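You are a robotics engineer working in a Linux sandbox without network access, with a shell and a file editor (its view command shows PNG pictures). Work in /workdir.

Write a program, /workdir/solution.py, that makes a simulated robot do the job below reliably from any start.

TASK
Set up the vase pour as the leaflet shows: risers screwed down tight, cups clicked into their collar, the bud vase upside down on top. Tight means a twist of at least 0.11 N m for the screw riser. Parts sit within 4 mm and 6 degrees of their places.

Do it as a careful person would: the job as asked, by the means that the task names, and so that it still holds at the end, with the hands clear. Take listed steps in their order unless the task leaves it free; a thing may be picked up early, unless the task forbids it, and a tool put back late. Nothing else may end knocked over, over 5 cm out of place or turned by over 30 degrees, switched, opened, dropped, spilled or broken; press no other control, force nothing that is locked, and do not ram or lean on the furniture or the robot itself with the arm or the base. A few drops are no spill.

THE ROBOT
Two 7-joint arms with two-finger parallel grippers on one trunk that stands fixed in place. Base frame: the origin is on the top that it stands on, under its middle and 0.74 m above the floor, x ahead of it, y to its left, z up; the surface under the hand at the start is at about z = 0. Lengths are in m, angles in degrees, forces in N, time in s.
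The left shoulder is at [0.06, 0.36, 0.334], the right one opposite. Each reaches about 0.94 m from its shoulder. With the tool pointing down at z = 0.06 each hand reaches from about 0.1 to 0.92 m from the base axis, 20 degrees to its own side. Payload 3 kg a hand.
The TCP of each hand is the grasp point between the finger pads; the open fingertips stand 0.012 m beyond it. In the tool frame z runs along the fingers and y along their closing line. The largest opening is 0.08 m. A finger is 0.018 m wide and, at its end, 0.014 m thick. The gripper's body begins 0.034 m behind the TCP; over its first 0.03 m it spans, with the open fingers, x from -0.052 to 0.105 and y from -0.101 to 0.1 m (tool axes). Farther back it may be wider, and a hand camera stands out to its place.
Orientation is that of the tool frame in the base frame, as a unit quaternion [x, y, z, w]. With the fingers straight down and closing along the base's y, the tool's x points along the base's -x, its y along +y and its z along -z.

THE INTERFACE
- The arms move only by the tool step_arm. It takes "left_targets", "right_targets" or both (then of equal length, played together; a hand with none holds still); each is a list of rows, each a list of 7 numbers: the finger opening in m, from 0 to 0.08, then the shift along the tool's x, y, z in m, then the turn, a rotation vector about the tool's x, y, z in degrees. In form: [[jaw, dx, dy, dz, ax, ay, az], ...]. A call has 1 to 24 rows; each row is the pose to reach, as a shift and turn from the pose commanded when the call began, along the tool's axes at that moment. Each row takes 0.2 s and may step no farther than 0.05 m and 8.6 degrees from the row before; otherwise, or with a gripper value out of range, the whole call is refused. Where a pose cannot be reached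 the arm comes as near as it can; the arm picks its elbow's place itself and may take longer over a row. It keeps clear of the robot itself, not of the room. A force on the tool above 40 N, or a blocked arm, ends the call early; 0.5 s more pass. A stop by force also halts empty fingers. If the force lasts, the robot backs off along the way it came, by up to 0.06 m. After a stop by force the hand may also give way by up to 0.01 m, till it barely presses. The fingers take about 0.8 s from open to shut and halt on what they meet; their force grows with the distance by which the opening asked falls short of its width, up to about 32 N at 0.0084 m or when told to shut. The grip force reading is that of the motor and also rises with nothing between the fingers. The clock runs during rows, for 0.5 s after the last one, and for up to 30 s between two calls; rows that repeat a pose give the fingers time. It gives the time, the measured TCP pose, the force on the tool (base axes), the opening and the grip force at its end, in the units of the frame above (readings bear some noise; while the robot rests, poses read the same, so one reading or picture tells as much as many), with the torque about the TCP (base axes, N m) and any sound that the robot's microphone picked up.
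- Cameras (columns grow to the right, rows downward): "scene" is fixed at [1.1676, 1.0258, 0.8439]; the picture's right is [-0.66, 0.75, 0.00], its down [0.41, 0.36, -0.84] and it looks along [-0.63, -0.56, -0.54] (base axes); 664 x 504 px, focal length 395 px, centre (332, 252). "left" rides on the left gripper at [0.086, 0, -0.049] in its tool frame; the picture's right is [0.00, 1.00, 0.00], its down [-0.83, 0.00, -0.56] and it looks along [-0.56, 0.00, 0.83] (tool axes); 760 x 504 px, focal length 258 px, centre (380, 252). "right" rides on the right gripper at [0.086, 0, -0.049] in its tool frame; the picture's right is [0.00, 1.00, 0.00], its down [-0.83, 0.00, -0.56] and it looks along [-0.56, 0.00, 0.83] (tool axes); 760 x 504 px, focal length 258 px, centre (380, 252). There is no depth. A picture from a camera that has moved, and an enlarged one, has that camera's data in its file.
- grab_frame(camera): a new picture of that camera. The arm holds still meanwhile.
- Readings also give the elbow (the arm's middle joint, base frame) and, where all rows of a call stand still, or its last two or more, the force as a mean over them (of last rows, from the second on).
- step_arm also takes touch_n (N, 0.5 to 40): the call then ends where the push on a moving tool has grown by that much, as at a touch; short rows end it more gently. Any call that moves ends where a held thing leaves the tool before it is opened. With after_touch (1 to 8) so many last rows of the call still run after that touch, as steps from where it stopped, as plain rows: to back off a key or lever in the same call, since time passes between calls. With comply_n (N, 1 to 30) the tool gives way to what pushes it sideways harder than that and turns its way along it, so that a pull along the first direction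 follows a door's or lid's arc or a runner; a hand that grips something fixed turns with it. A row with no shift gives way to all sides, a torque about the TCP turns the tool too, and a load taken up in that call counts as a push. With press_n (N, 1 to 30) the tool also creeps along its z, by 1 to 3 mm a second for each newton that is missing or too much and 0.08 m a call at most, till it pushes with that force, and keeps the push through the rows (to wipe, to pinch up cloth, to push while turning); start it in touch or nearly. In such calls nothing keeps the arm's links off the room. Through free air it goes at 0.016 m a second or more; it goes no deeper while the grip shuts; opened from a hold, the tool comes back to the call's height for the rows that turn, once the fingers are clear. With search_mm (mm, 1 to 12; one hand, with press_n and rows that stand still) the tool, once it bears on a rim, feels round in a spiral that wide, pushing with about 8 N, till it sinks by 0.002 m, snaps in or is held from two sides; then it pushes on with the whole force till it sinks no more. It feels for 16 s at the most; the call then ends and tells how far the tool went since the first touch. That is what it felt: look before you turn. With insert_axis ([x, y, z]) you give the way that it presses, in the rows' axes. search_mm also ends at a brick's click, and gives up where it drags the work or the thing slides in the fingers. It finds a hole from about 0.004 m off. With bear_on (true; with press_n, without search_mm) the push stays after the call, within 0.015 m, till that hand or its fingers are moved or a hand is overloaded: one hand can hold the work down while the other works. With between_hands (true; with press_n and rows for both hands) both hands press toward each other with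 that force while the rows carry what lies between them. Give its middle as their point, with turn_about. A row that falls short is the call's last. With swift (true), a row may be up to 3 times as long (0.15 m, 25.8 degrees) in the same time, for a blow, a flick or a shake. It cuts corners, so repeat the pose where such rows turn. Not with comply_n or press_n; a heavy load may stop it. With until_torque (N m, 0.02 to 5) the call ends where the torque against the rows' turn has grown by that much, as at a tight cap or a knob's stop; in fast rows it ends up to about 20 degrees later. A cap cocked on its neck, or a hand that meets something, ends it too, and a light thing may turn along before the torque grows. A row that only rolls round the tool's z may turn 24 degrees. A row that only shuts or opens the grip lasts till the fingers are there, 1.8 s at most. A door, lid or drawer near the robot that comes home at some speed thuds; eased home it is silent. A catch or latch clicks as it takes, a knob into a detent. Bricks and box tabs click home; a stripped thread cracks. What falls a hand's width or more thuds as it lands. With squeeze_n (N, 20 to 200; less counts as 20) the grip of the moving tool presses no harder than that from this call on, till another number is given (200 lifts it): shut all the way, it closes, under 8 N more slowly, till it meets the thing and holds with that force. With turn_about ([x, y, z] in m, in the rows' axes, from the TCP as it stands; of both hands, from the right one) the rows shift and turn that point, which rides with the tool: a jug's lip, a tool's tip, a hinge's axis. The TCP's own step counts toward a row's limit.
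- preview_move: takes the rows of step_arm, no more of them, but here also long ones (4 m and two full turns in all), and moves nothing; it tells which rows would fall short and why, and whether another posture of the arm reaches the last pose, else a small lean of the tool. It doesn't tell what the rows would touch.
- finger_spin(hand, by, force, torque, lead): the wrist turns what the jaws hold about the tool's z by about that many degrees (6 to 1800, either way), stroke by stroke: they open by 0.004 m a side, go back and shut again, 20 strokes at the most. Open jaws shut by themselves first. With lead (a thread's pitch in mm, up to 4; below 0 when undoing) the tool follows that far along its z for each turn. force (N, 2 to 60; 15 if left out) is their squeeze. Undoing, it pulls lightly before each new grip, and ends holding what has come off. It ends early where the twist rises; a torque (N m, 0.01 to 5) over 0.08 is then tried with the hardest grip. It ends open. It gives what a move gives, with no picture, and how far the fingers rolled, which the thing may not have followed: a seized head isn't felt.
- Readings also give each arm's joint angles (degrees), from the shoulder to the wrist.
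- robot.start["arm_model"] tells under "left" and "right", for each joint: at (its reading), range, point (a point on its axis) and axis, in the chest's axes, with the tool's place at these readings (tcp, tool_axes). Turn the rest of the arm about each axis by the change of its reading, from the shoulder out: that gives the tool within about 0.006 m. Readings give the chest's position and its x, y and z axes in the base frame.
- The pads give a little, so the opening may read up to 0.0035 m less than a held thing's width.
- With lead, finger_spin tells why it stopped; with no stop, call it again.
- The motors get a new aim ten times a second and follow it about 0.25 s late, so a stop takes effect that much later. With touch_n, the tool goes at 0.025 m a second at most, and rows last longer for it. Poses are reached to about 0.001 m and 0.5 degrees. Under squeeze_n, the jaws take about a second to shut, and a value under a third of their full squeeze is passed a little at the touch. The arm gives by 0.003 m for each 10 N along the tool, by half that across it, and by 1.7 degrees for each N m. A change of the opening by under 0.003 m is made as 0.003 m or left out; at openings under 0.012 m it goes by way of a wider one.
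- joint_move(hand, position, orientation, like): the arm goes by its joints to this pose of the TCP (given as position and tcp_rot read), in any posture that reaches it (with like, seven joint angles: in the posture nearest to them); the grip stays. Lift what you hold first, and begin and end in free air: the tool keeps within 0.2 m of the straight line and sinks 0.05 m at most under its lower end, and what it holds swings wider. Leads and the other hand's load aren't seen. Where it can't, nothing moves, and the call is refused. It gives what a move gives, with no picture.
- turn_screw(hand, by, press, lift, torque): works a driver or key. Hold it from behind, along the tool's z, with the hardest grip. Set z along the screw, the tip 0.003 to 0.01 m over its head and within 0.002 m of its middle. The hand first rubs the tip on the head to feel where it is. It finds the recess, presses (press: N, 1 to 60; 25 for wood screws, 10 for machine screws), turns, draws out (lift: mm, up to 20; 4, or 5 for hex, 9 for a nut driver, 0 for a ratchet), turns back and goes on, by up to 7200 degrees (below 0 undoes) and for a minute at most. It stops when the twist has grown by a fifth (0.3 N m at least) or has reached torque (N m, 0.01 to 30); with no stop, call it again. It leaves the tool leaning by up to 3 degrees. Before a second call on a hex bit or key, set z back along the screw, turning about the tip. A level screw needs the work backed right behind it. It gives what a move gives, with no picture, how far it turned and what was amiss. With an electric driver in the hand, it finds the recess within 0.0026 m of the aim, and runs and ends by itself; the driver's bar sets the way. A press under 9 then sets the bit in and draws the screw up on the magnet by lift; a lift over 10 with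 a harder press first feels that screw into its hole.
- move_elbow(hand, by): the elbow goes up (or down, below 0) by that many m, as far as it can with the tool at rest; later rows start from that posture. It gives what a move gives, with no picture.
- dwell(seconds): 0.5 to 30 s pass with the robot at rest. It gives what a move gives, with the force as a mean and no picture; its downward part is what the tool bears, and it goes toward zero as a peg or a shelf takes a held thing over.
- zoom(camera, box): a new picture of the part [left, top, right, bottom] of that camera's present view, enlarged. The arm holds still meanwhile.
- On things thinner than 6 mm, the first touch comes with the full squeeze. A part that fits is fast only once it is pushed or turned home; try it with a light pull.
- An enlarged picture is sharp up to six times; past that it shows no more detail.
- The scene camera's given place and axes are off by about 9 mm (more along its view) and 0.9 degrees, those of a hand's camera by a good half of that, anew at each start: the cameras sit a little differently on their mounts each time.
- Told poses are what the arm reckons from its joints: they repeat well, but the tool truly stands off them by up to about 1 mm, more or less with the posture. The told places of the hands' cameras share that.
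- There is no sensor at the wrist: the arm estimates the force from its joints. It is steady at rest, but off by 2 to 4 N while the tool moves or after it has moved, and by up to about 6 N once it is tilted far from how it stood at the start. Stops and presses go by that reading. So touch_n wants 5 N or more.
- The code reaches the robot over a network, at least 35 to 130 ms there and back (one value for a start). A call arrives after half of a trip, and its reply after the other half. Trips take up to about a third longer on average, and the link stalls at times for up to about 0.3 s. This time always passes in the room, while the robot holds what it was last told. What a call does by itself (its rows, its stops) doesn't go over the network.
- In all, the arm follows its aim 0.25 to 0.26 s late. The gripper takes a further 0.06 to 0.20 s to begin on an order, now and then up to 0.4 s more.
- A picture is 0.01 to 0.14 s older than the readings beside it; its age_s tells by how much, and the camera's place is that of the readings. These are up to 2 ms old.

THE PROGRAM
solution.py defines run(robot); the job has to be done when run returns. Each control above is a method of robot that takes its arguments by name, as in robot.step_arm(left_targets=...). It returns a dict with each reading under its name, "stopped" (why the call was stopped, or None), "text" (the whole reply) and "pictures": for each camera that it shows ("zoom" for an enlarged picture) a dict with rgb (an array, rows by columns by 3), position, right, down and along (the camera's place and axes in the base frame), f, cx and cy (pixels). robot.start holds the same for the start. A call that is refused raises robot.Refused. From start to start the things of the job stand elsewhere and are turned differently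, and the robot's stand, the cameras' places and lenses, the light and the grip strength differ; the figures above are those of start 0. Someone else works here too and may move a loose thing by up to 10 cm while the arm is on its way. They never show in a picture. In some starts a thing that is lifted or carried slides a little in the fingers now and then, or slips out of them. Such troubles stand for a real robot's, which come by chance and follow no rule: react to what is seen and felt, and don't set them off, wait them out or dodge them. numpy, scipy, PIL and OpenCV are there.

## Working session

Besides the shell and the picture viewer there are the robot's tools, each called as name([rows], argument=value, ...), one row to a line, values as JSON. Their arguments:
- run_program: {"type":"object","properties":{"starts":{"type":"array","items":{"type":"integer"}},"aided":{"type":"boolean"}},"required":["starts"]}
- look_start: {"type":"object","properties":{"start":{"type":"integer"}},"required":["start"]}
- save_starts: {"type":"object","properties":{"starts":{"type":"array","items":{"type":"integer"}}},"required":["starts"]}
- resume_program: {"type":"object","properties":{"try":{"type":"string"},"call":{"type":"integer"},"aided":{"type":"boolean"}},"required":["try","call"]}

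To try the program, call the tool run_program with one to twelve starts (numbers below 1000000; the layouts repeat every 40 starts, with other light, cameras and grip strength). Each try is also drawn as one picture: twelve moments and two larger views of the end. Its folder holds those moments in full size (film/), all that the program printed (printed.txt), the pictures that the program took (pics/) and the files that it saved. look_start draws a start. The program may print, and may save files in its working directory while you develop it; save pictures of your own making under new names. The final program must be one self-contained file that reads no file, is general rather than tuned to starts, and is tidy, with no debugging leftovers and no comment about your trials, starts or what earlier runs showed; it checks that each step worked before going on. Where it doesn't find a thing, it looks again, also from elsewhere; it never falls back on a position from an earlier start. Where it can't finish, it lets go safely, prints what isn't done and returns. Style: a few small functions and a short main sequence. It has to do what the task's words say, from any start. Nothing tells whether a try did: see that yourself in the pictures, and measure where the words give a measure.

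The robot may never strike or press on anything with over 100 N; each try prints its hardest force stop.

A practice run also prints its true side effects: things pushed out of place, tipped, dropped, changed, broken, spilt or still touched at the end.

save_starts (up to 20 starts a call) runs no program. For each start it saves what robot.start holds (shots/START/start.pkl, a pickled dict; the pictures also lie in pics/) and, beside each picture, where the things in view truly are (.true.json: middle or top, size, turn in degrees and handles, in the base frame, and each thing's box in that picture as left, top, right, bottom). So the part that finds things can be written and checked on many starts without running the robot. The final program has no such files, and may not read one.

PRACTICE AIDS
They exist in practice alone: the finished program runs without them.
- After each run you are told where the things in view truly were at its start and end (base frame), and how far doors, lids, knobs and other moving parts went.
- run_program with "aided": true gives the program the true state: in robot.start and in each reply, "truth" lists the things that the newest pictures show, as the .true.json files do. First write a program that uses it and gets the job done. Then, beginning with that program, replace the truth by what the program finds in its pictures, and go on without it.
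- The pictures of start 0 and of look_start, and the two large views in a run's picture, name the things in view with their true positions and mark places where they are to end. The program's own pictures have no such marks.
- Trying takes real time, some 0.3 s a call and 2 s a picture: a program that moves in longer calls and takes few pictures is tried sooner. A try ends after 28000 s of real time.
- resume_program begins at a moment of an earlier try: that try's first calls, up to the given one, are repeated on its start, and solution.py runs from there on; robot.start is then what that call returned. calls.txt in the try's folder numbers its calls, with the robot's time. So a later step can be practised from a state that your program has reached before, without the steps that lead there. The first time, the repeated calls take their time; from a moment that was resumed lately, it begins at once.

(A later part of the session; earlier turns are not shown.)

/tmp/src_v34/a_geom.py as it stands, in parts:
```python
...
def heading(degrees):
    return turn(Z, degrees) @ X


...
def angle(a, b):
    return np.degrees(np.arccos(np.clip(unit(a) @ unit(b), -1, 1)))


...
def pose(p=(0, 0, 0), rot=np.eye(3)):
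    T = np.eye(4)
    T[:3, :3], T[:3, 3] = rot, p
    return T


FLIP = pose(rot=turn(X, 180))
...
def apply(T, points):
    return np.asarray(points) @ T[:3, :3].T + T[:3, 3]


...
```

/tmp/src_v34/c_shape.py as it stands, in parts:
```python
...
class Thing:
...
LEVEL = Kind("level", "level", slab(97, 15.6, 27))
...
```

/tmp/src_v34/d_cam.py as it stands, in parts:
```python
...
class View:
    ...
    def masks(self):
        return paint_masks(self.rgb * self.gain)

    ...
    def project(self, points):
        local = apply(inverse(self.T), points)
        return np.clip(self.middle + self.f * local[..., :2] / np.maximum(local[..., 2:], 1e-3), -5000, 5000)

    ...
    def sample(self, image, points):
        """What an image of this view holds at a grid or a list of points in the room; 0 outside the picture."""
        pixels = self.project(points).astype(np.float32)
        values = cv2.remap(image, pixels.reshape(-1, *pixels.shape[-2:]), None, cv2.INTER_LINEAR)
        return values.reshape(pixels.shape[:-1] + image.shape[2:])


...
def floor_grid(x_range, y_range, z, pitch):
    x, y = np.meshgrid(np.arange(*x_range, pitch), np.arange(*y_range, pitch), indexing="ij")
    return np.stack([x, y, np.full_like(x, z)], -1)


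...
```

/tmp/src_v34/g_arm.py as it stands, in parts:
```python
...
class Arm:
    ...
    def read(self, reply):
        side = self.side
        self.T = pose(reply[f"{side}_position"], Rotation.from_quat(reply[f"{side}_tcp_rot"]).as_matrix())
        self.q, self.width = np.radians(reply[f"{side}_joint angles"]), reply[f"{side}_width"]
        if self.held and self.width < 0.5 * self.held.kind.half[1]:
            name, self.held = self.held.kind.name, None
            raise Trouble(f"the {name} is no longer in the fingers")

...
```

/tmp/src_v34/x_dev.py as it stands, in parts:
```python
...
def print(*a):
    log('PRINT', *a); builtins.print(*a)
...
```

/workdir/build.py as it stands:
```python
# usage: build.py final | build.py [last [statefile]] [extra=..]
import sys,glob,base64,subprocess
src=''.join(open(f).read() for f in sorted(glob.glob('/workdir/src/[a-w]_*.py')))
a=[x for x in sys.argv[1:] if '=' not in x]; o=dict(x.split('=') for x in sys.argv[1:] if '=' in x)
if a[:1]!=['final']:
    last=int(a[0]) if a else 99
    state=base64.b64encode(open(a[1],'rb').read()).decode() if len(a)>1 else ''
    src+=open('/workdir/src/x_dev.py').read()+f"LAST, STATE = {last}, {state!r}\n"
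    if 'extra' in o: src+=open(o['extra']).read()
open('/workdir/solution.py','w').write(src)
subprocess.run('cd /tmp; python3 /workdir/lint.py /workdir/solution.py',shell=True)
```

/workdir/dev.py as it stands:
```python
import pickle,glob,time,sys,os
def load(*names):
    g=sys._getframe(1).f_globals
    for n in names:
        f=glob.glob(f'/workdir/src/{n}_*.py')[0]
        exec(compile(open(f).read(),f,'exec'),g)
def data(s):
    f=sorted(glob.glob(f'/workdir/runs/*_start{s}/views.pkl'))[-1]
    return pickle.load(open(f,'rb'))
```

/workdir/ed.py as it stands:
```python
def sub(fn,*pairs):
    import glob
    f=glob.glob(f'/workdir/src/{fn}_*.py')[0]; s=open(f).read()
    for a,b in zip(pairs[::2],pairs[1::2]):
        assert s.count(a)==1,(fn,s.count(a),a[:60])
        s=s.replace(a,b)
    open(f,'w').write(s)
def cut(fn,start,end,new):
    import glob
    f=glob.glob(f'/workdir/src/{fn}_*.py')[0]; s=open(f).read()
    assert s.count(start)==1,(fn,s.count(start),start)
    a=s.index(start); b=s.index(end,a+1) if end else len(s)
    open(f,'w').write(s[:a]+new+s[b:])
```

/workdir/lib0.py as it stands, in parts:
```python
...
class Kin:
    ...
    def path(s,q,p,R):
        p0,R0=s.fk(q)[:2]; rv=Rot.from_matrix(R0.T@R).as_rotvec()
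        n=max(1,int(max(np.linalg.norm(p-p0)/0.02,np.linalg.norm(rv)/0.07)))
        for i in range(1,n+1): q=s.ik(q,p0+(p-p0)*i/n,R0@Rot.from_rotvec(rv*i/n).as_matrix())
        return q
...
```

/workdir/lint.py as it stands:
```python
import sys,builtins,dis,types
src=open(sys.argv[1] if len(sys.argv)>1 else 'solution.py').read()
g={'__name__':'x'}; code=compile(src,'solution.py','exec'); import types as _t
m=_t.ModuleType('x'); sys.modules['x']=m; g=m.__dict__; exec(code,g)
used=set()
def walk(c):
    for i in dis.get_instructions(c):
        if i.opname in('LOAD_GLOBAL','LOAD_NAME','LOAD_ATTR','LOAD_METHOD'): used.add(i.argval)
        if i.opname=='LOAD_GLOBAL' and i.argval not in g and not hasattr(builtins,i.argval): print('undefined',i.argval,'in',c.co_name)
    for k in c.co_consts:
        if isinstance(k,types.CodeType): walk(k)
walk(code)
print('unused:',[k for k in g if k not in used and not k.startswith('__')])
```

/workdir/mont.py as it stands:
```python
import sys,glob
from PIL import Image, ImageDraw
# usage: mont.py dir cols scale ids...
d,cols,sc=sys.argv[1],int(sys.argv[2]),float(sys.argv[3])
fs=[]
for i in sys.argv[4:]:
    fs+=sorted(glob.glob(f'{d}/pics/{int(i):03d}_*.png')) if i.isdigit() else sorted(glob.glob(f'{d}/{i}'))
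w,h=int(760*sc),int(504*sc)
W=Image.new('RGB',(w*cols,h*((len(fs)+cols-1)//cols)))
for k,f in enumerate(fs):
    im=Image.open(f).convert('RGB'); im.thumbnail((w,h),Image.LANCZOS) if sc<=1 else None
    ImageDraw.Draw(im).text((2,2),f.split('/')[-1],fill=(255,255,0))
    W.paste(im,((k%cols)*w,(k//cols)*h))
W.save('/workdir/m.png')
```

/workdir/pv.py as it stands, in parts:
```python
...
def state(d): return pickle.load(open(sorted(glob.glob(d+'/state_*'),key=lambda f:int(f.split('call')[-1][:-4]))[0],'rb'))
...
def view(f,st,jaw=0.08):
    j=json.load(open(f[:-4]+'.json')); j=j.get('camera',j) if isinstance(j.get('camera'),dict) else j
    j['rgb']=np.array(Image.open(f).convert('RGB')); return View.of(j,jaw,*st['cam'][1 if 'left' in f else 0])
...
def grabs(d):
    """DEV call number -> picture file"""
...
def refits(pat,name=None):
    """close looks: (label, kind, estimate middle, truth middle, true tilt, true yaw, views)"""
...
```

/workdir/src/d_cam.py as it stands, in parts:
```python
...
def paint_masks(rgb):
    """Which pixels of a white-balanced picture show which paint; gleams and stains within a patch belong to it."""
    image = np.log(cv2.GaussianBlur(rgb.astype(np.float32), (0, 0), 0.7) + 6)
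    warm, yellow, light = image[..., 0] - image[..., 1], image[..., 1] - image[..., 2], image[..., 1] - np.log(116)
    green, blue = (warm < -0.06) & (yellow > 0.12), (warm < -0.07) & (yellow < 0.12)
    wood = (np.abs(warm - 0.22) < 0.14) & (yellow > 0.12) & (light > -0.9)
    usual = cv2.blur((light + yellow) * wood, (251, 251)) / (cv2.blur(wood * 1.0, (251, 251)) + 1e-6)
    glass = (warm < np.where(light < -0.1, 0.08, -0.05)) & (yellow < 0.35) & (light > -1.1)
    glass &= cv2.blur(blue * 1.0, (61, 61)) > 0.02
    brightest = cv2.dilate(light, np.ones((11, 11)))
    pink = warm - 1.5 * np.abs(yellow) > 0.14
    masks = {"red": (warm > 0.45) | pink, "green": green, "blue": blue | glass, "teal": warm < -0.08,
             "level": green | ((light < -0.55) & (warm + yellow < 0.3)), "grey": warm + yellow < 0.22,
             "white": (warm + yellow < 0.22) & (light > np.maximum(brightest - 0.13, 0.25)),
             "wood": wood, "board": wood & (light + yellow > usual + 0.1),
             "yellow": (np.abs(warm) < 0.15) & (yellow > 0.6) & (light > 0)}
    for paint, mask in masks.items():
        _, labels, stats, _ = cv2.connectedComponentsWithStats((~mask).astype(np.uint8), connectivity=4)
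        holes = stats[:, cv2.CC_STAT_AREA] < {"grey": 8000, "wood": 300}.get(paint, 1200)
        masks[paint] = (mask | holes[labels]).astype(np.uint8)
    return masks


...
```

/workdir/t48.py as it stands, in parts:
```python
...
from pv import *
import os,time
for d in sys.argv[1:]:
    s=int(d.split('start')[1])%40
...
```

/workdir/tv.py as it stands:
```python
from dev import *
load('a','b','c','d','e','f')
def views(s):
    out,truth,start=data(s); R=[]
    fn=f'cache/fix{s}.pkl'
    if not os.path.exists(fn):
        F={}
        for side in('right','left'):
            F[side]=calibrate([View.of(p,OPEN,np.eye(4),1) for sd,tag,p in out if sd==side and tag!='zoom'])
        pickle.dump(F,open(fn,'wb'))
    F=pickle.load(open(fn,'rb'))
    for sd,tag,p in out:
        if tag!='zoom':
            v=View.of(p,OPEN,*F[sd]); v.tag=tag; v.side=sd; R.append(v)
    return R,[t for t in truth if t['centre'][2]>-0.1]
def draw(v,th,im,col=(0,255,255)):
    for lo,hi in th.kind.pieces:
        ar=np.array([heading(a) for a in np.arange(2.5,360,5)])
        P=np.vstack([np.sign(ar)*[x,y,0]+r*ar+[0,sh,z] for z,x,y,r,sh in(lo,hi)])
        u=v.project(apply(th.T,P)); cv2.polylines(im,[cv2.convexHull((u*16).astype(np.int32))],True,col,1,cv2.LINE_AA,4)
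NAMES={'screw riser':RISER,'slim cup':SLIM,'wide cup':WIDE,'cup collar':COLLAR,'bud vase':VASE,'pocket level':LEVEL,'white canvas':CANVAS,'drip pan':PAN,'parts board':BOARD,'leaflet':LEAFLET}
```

View /workdir/m.png

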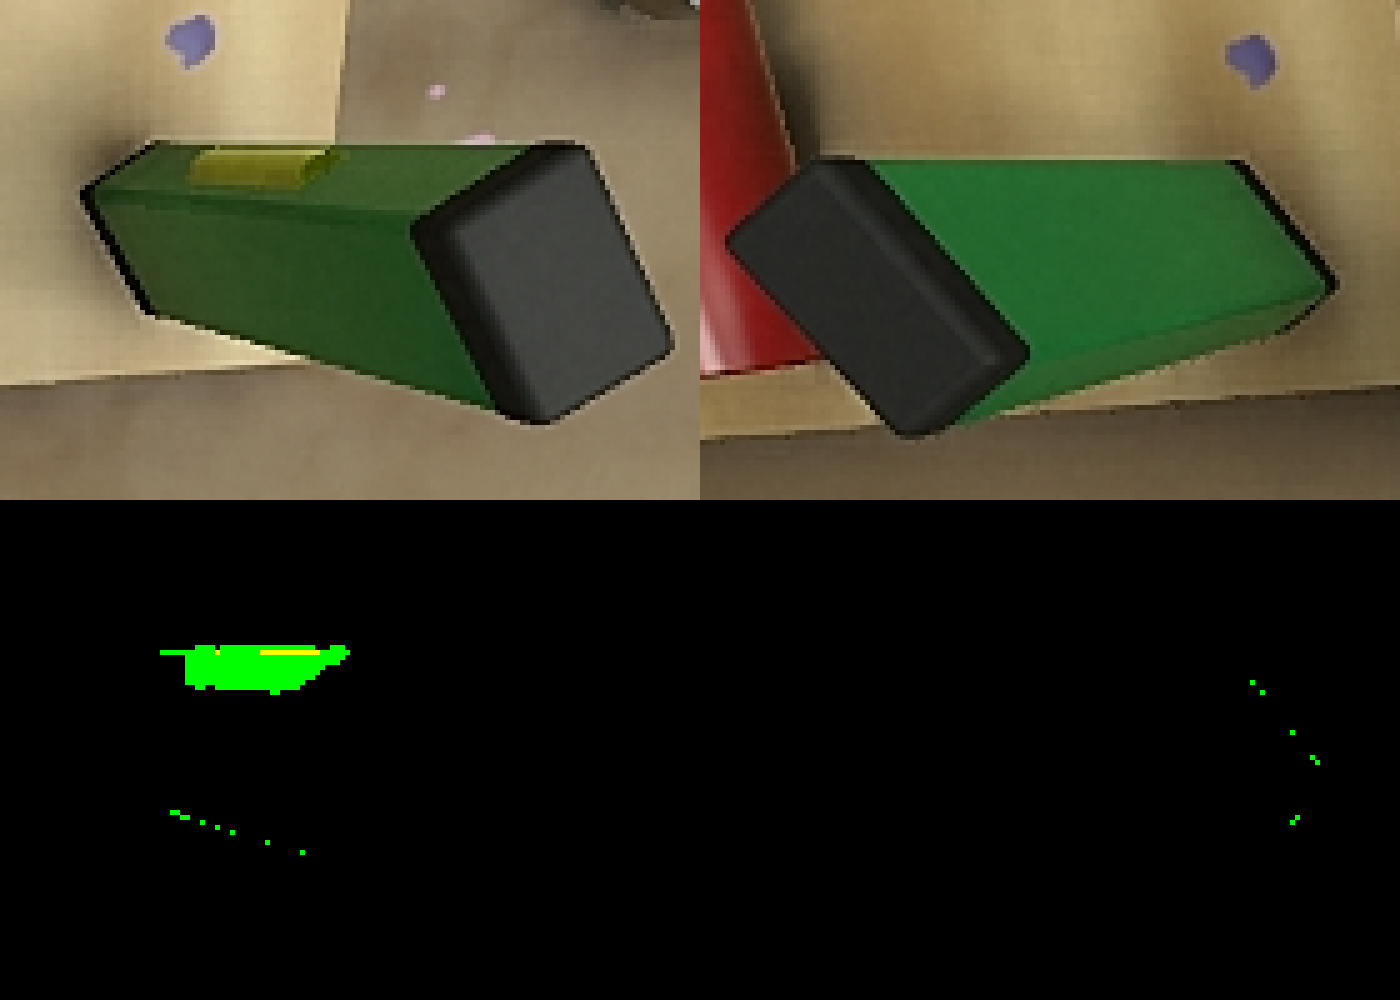

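```bash
cd /workdir && python3 - <<'E'
from ed import *
sub('d','(yellow > 0.6) & (light > 0)}','(yellow > 0.6) & (light > -0.9)}')
E
cat > t63.py <<'E'
from pv import *
R=refits('03[0-3]*','level')+refits('029*','level')
print(len(R))
out=[]
for r in R:
    if r['sup']<0.4: continue
    up=Z if r['tilt']<20 else -Z if r['tilt']>160 else None
    x=heading(r['yaw'])
    if up is None:
        if r['est'][2]>0.04 and r['est'][2]<0.065: continue
        up=np.cross(Z,x)
    th=Thing(LEVEL,pose(r['est'],np.column_stack([x,np.cross(up,x),up])))
    row=[]
    for T in (th.T,th.T@FLIP):
        face=apply(T,floor_grid((-0.012,0.013),(-0.003,0.004),LEVEL.height/2,0.003))
        f=[v for v in r['views'] if angle(v.eye-T[:3,3],T[:3,2])<70]
        row.append(round(float(max([v.sample(v.masks['yellow'],face).mean() for v in f],default=-1)),2))
    out.append((round(r['tilt']),*row))
print(out)
E
timeout 560 python3 t63.py
```

```text
Traceback (most recent call last):
  File "/workdir/t63.py", line 2, in <module>
    R=refits('03[0-3]*','level')+refits('029*','level')
      ~~~~~~^^^^^^^^^^^^^^^^^^^^
  File "/workdir/pv.py", line 35, in refits
    g=grabs(d); st=state(d); cs=sorted(g)
                   ~~~~~^^^
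  File "/workdir/pv.py", line 8, in state
    def state(d): return pickle.load(open(sorted(glob.glob(d+'/state_*'),key=lambda f:int(f.split('call')[-1][:-4]))[0],'rb'))
                                          ~~~~~~~~~~~~~~~~~~~~~~~~~~~~~~~~~~~~~~~~~~~~~~~~~~~~~~~~~~~~~~~~~~~~~~~~~~^^^
IndexError: list index out of range
```

```bash
cd /workdir && python3 mont.py runs/038_start101 4 0.47 298 301 304 311 320 342 344 346 348 369 371 373 388 390 392 394
```

```text
(no output)
```

View /workdir/m.png

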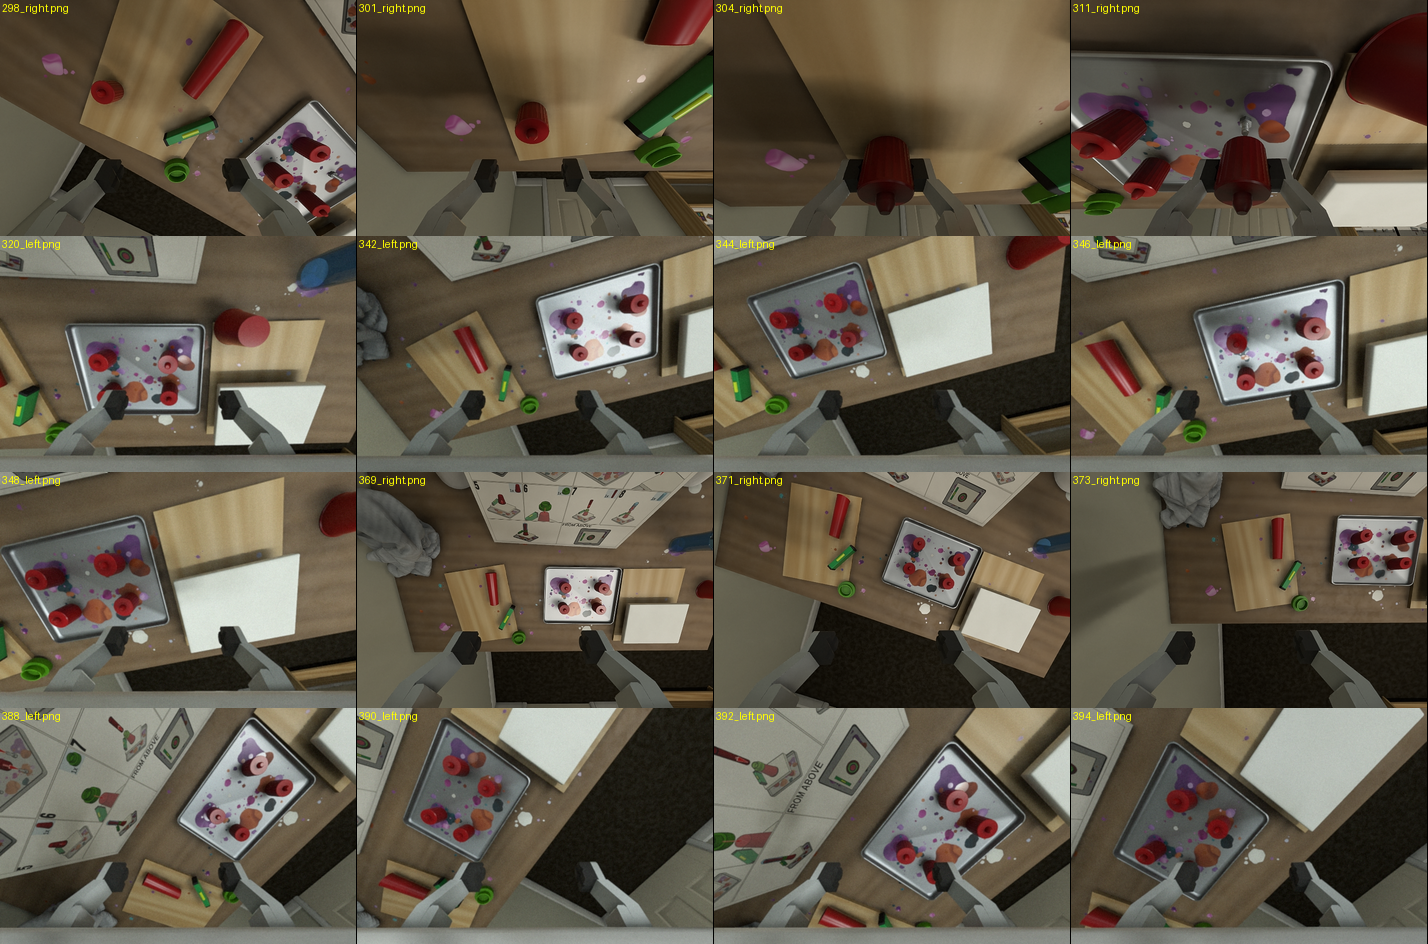

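```bash
cd /workdir && python3 - <<'E'
s=open('t63.py').read()
s=s.replace("R=refits('03[0-3]*','level')+refits('029*','level')","import os\nR=[r for d in sorted(glob.glob('runs/02[89]*')+glob.glob('runs/03[0-3]*')) if os.path.exists(d+'/log.txt') and glob.glob(d+'/state_s_call3*') for r in refits(d[5:],'level')]")
open('t63.py','w').write(s)
E
timeout 560 python3 t63.py
```

```text
16
[(5, 0.0, -1.0), (0, 0.41, -1.0), (96, 0.0, -1.0), (90, 0.89, -1.0), (0, 0.0, -1.0), (176, -1.0, 0.0), (180, -1.0, 0.0), (0, 0.67, -1.0), (9, 0.0, -1.0), (0, 0.0, -1.0), (0, 0.59, -1.0), (9, 0.0, -1.0)]
```

```bash
cd /workdir && cat > t63.py <<'E'
from pv import *
import os
tiles=[]
for d in sorted(glob.glob('runs/03[0-3]*')+glob.glob('runs/02[89]*')):
    if not (os.path.exists(d+'/log.txt') and glob.glob(d+'/state_*')): continue
    g=grabs(d); st=state(d); cs=sorted(g)
    for m in re.finditer(r'^(\d+)\|\d+ refit level \[(.*?)\] tilt (\S+) yaw (\S+).* sup (\S+)',open(d+'/log.txt').read(),re.M):
        n=int(m[1]); est=np.array(m[2].split(),float)/1000; tilt,yaw=float(m[3]),float(m[4])
        cc=[c for c in cs if c<=n][-2:]
        if float(m[5])<0.4 or len(cc)<2: continue
        for c in cc[:1] if tilt<20 else cc:
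            v=view(g[c],st); x,y=v.project(est).astype(int)
            if 50<x<710 and 50<y<450:
                a=v.rgb[y-50:y+50,x-50:x+50]; b=a.copy(); b[v.masks['yellow'][y-50:y+50,x-50:x+50]>0]=(255,0,255)
                tiles.append(b)
print(len(tiles)); tiles=tiles[:112]
tiles+=[tiles[0]*0]*(-len(tiles)%14)
Image.fromarray(np.vstack([np.hstack(tiles[k:k+14]) for k in range(0,len(tiles),14)])).save('m.png')
E
timeout 560 python3 t63.py
```

```text
104
```

View /workdir/m.png

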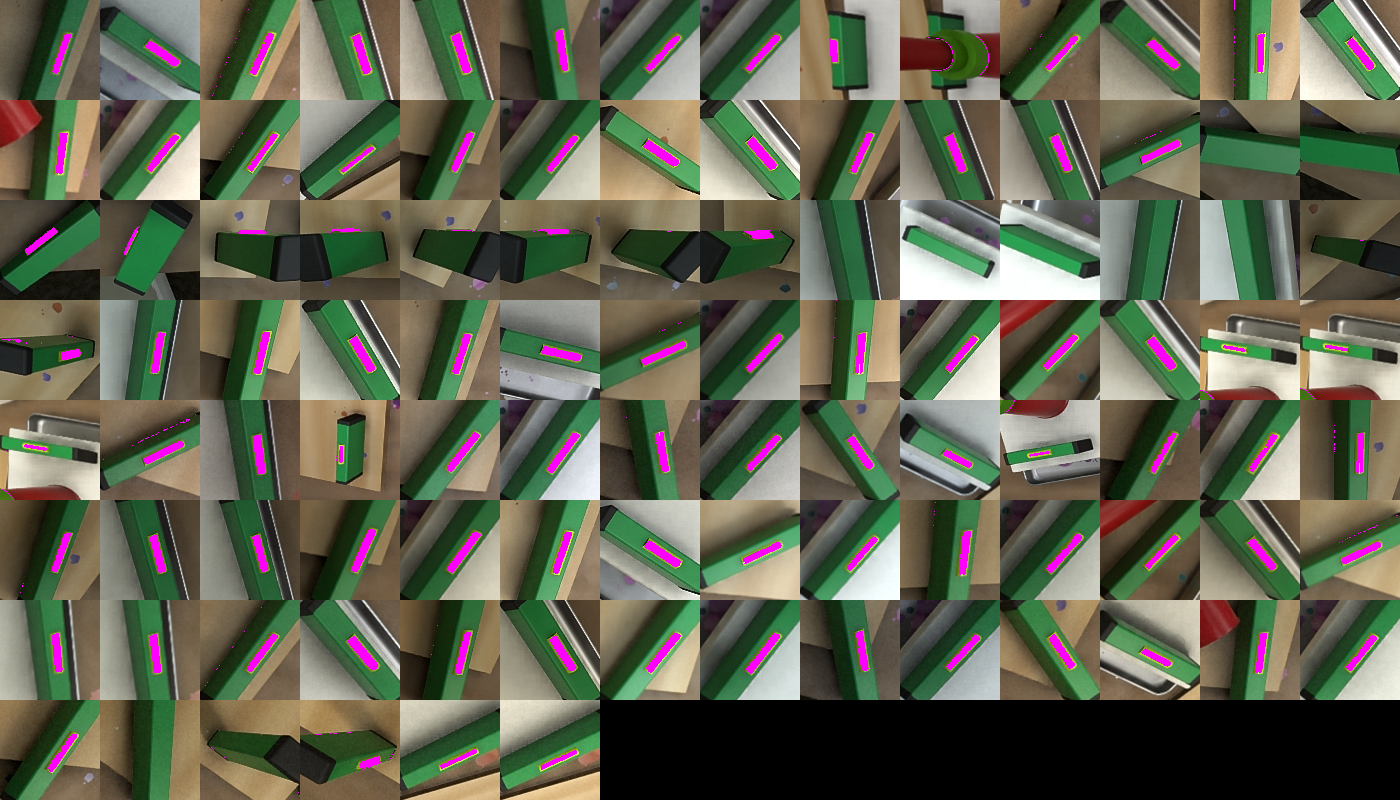

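```bash
cd /workdir && (timeout 400 python3 mock.py 0 3 > o1.txt 2>&1 & timeout 400 python3 mock.py 5 37 > o2.txt 2>&1; wait); cut -c1-160 o1.txt o2.txt; python3 build.py final && cp solution.py /tmp/solution_v35.py && rm -rf /tmp/src_v35 && cp -r src /tmp/src_v35; head -30 solution.py
```

```text
   carry 0.09 turn 119 [([0.53, 0.23], 15, 'out'), ([0.64, 0.38], 10, 'out')] t 4
0 sim 1212 s, calls 289, pics 100, cpu 27 built 10
Setback: no room to handle the riser
Setback: no room to carry the canvas
   carry 0.09 turn 1 [([0.57, 0.28], 15, 'out'), ([0.68, 0.43], 10, 'in')] t 5
3 sim 1266 s, calls 324, pics 120, cpu 52 built 10
   carry 0.09 turn 74 [([0.53, 0.23], 10, 'out'), ([0.64, 0.39], 10, 'out')] t 3
5 sim 1180 s, calls 278, pics 92, cpu 23 built 10
   carry 0.09 turn 0 [([0.53, 0.22], 10, 'out'), ([0.63, 0.38], 10, 'out')] t 4
37 sim 1230 s, calls 307, pics 108, cpu 36 built 10
unused: ['run']
"""Builds the pouring rig of the leaflet: risers, canvas, level, wide cup, collar, slim cup, vase."""
from contextlib import suppress
from dataclasses import dataclass, replace
from functools import cached_property
from itertools import product

import cv2
import numpy as np
from scipy.optimize import least_squares
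from scipy.spatial.transform import Rotation

X, Y, Z = np.eye(3)
OPEN = 0.08
ANY_MOTION = np.eye(6)
FLAT_MOTION, LEVEL_MOTION = ANY_MOTION[[0, 1, 5]], ANY_MOTION[[0, 1, 2, 5]]


class Trouble(Exception):
    """A step did not work out."""


class Refusal(Trouble):
    """The robot would not take a call."""


class Blocked(Trouble):
    """Something is in the room that a hand needs; that room is given by the points in it."""

    def __init__(self, text, room):
        super().__init__(text)
```

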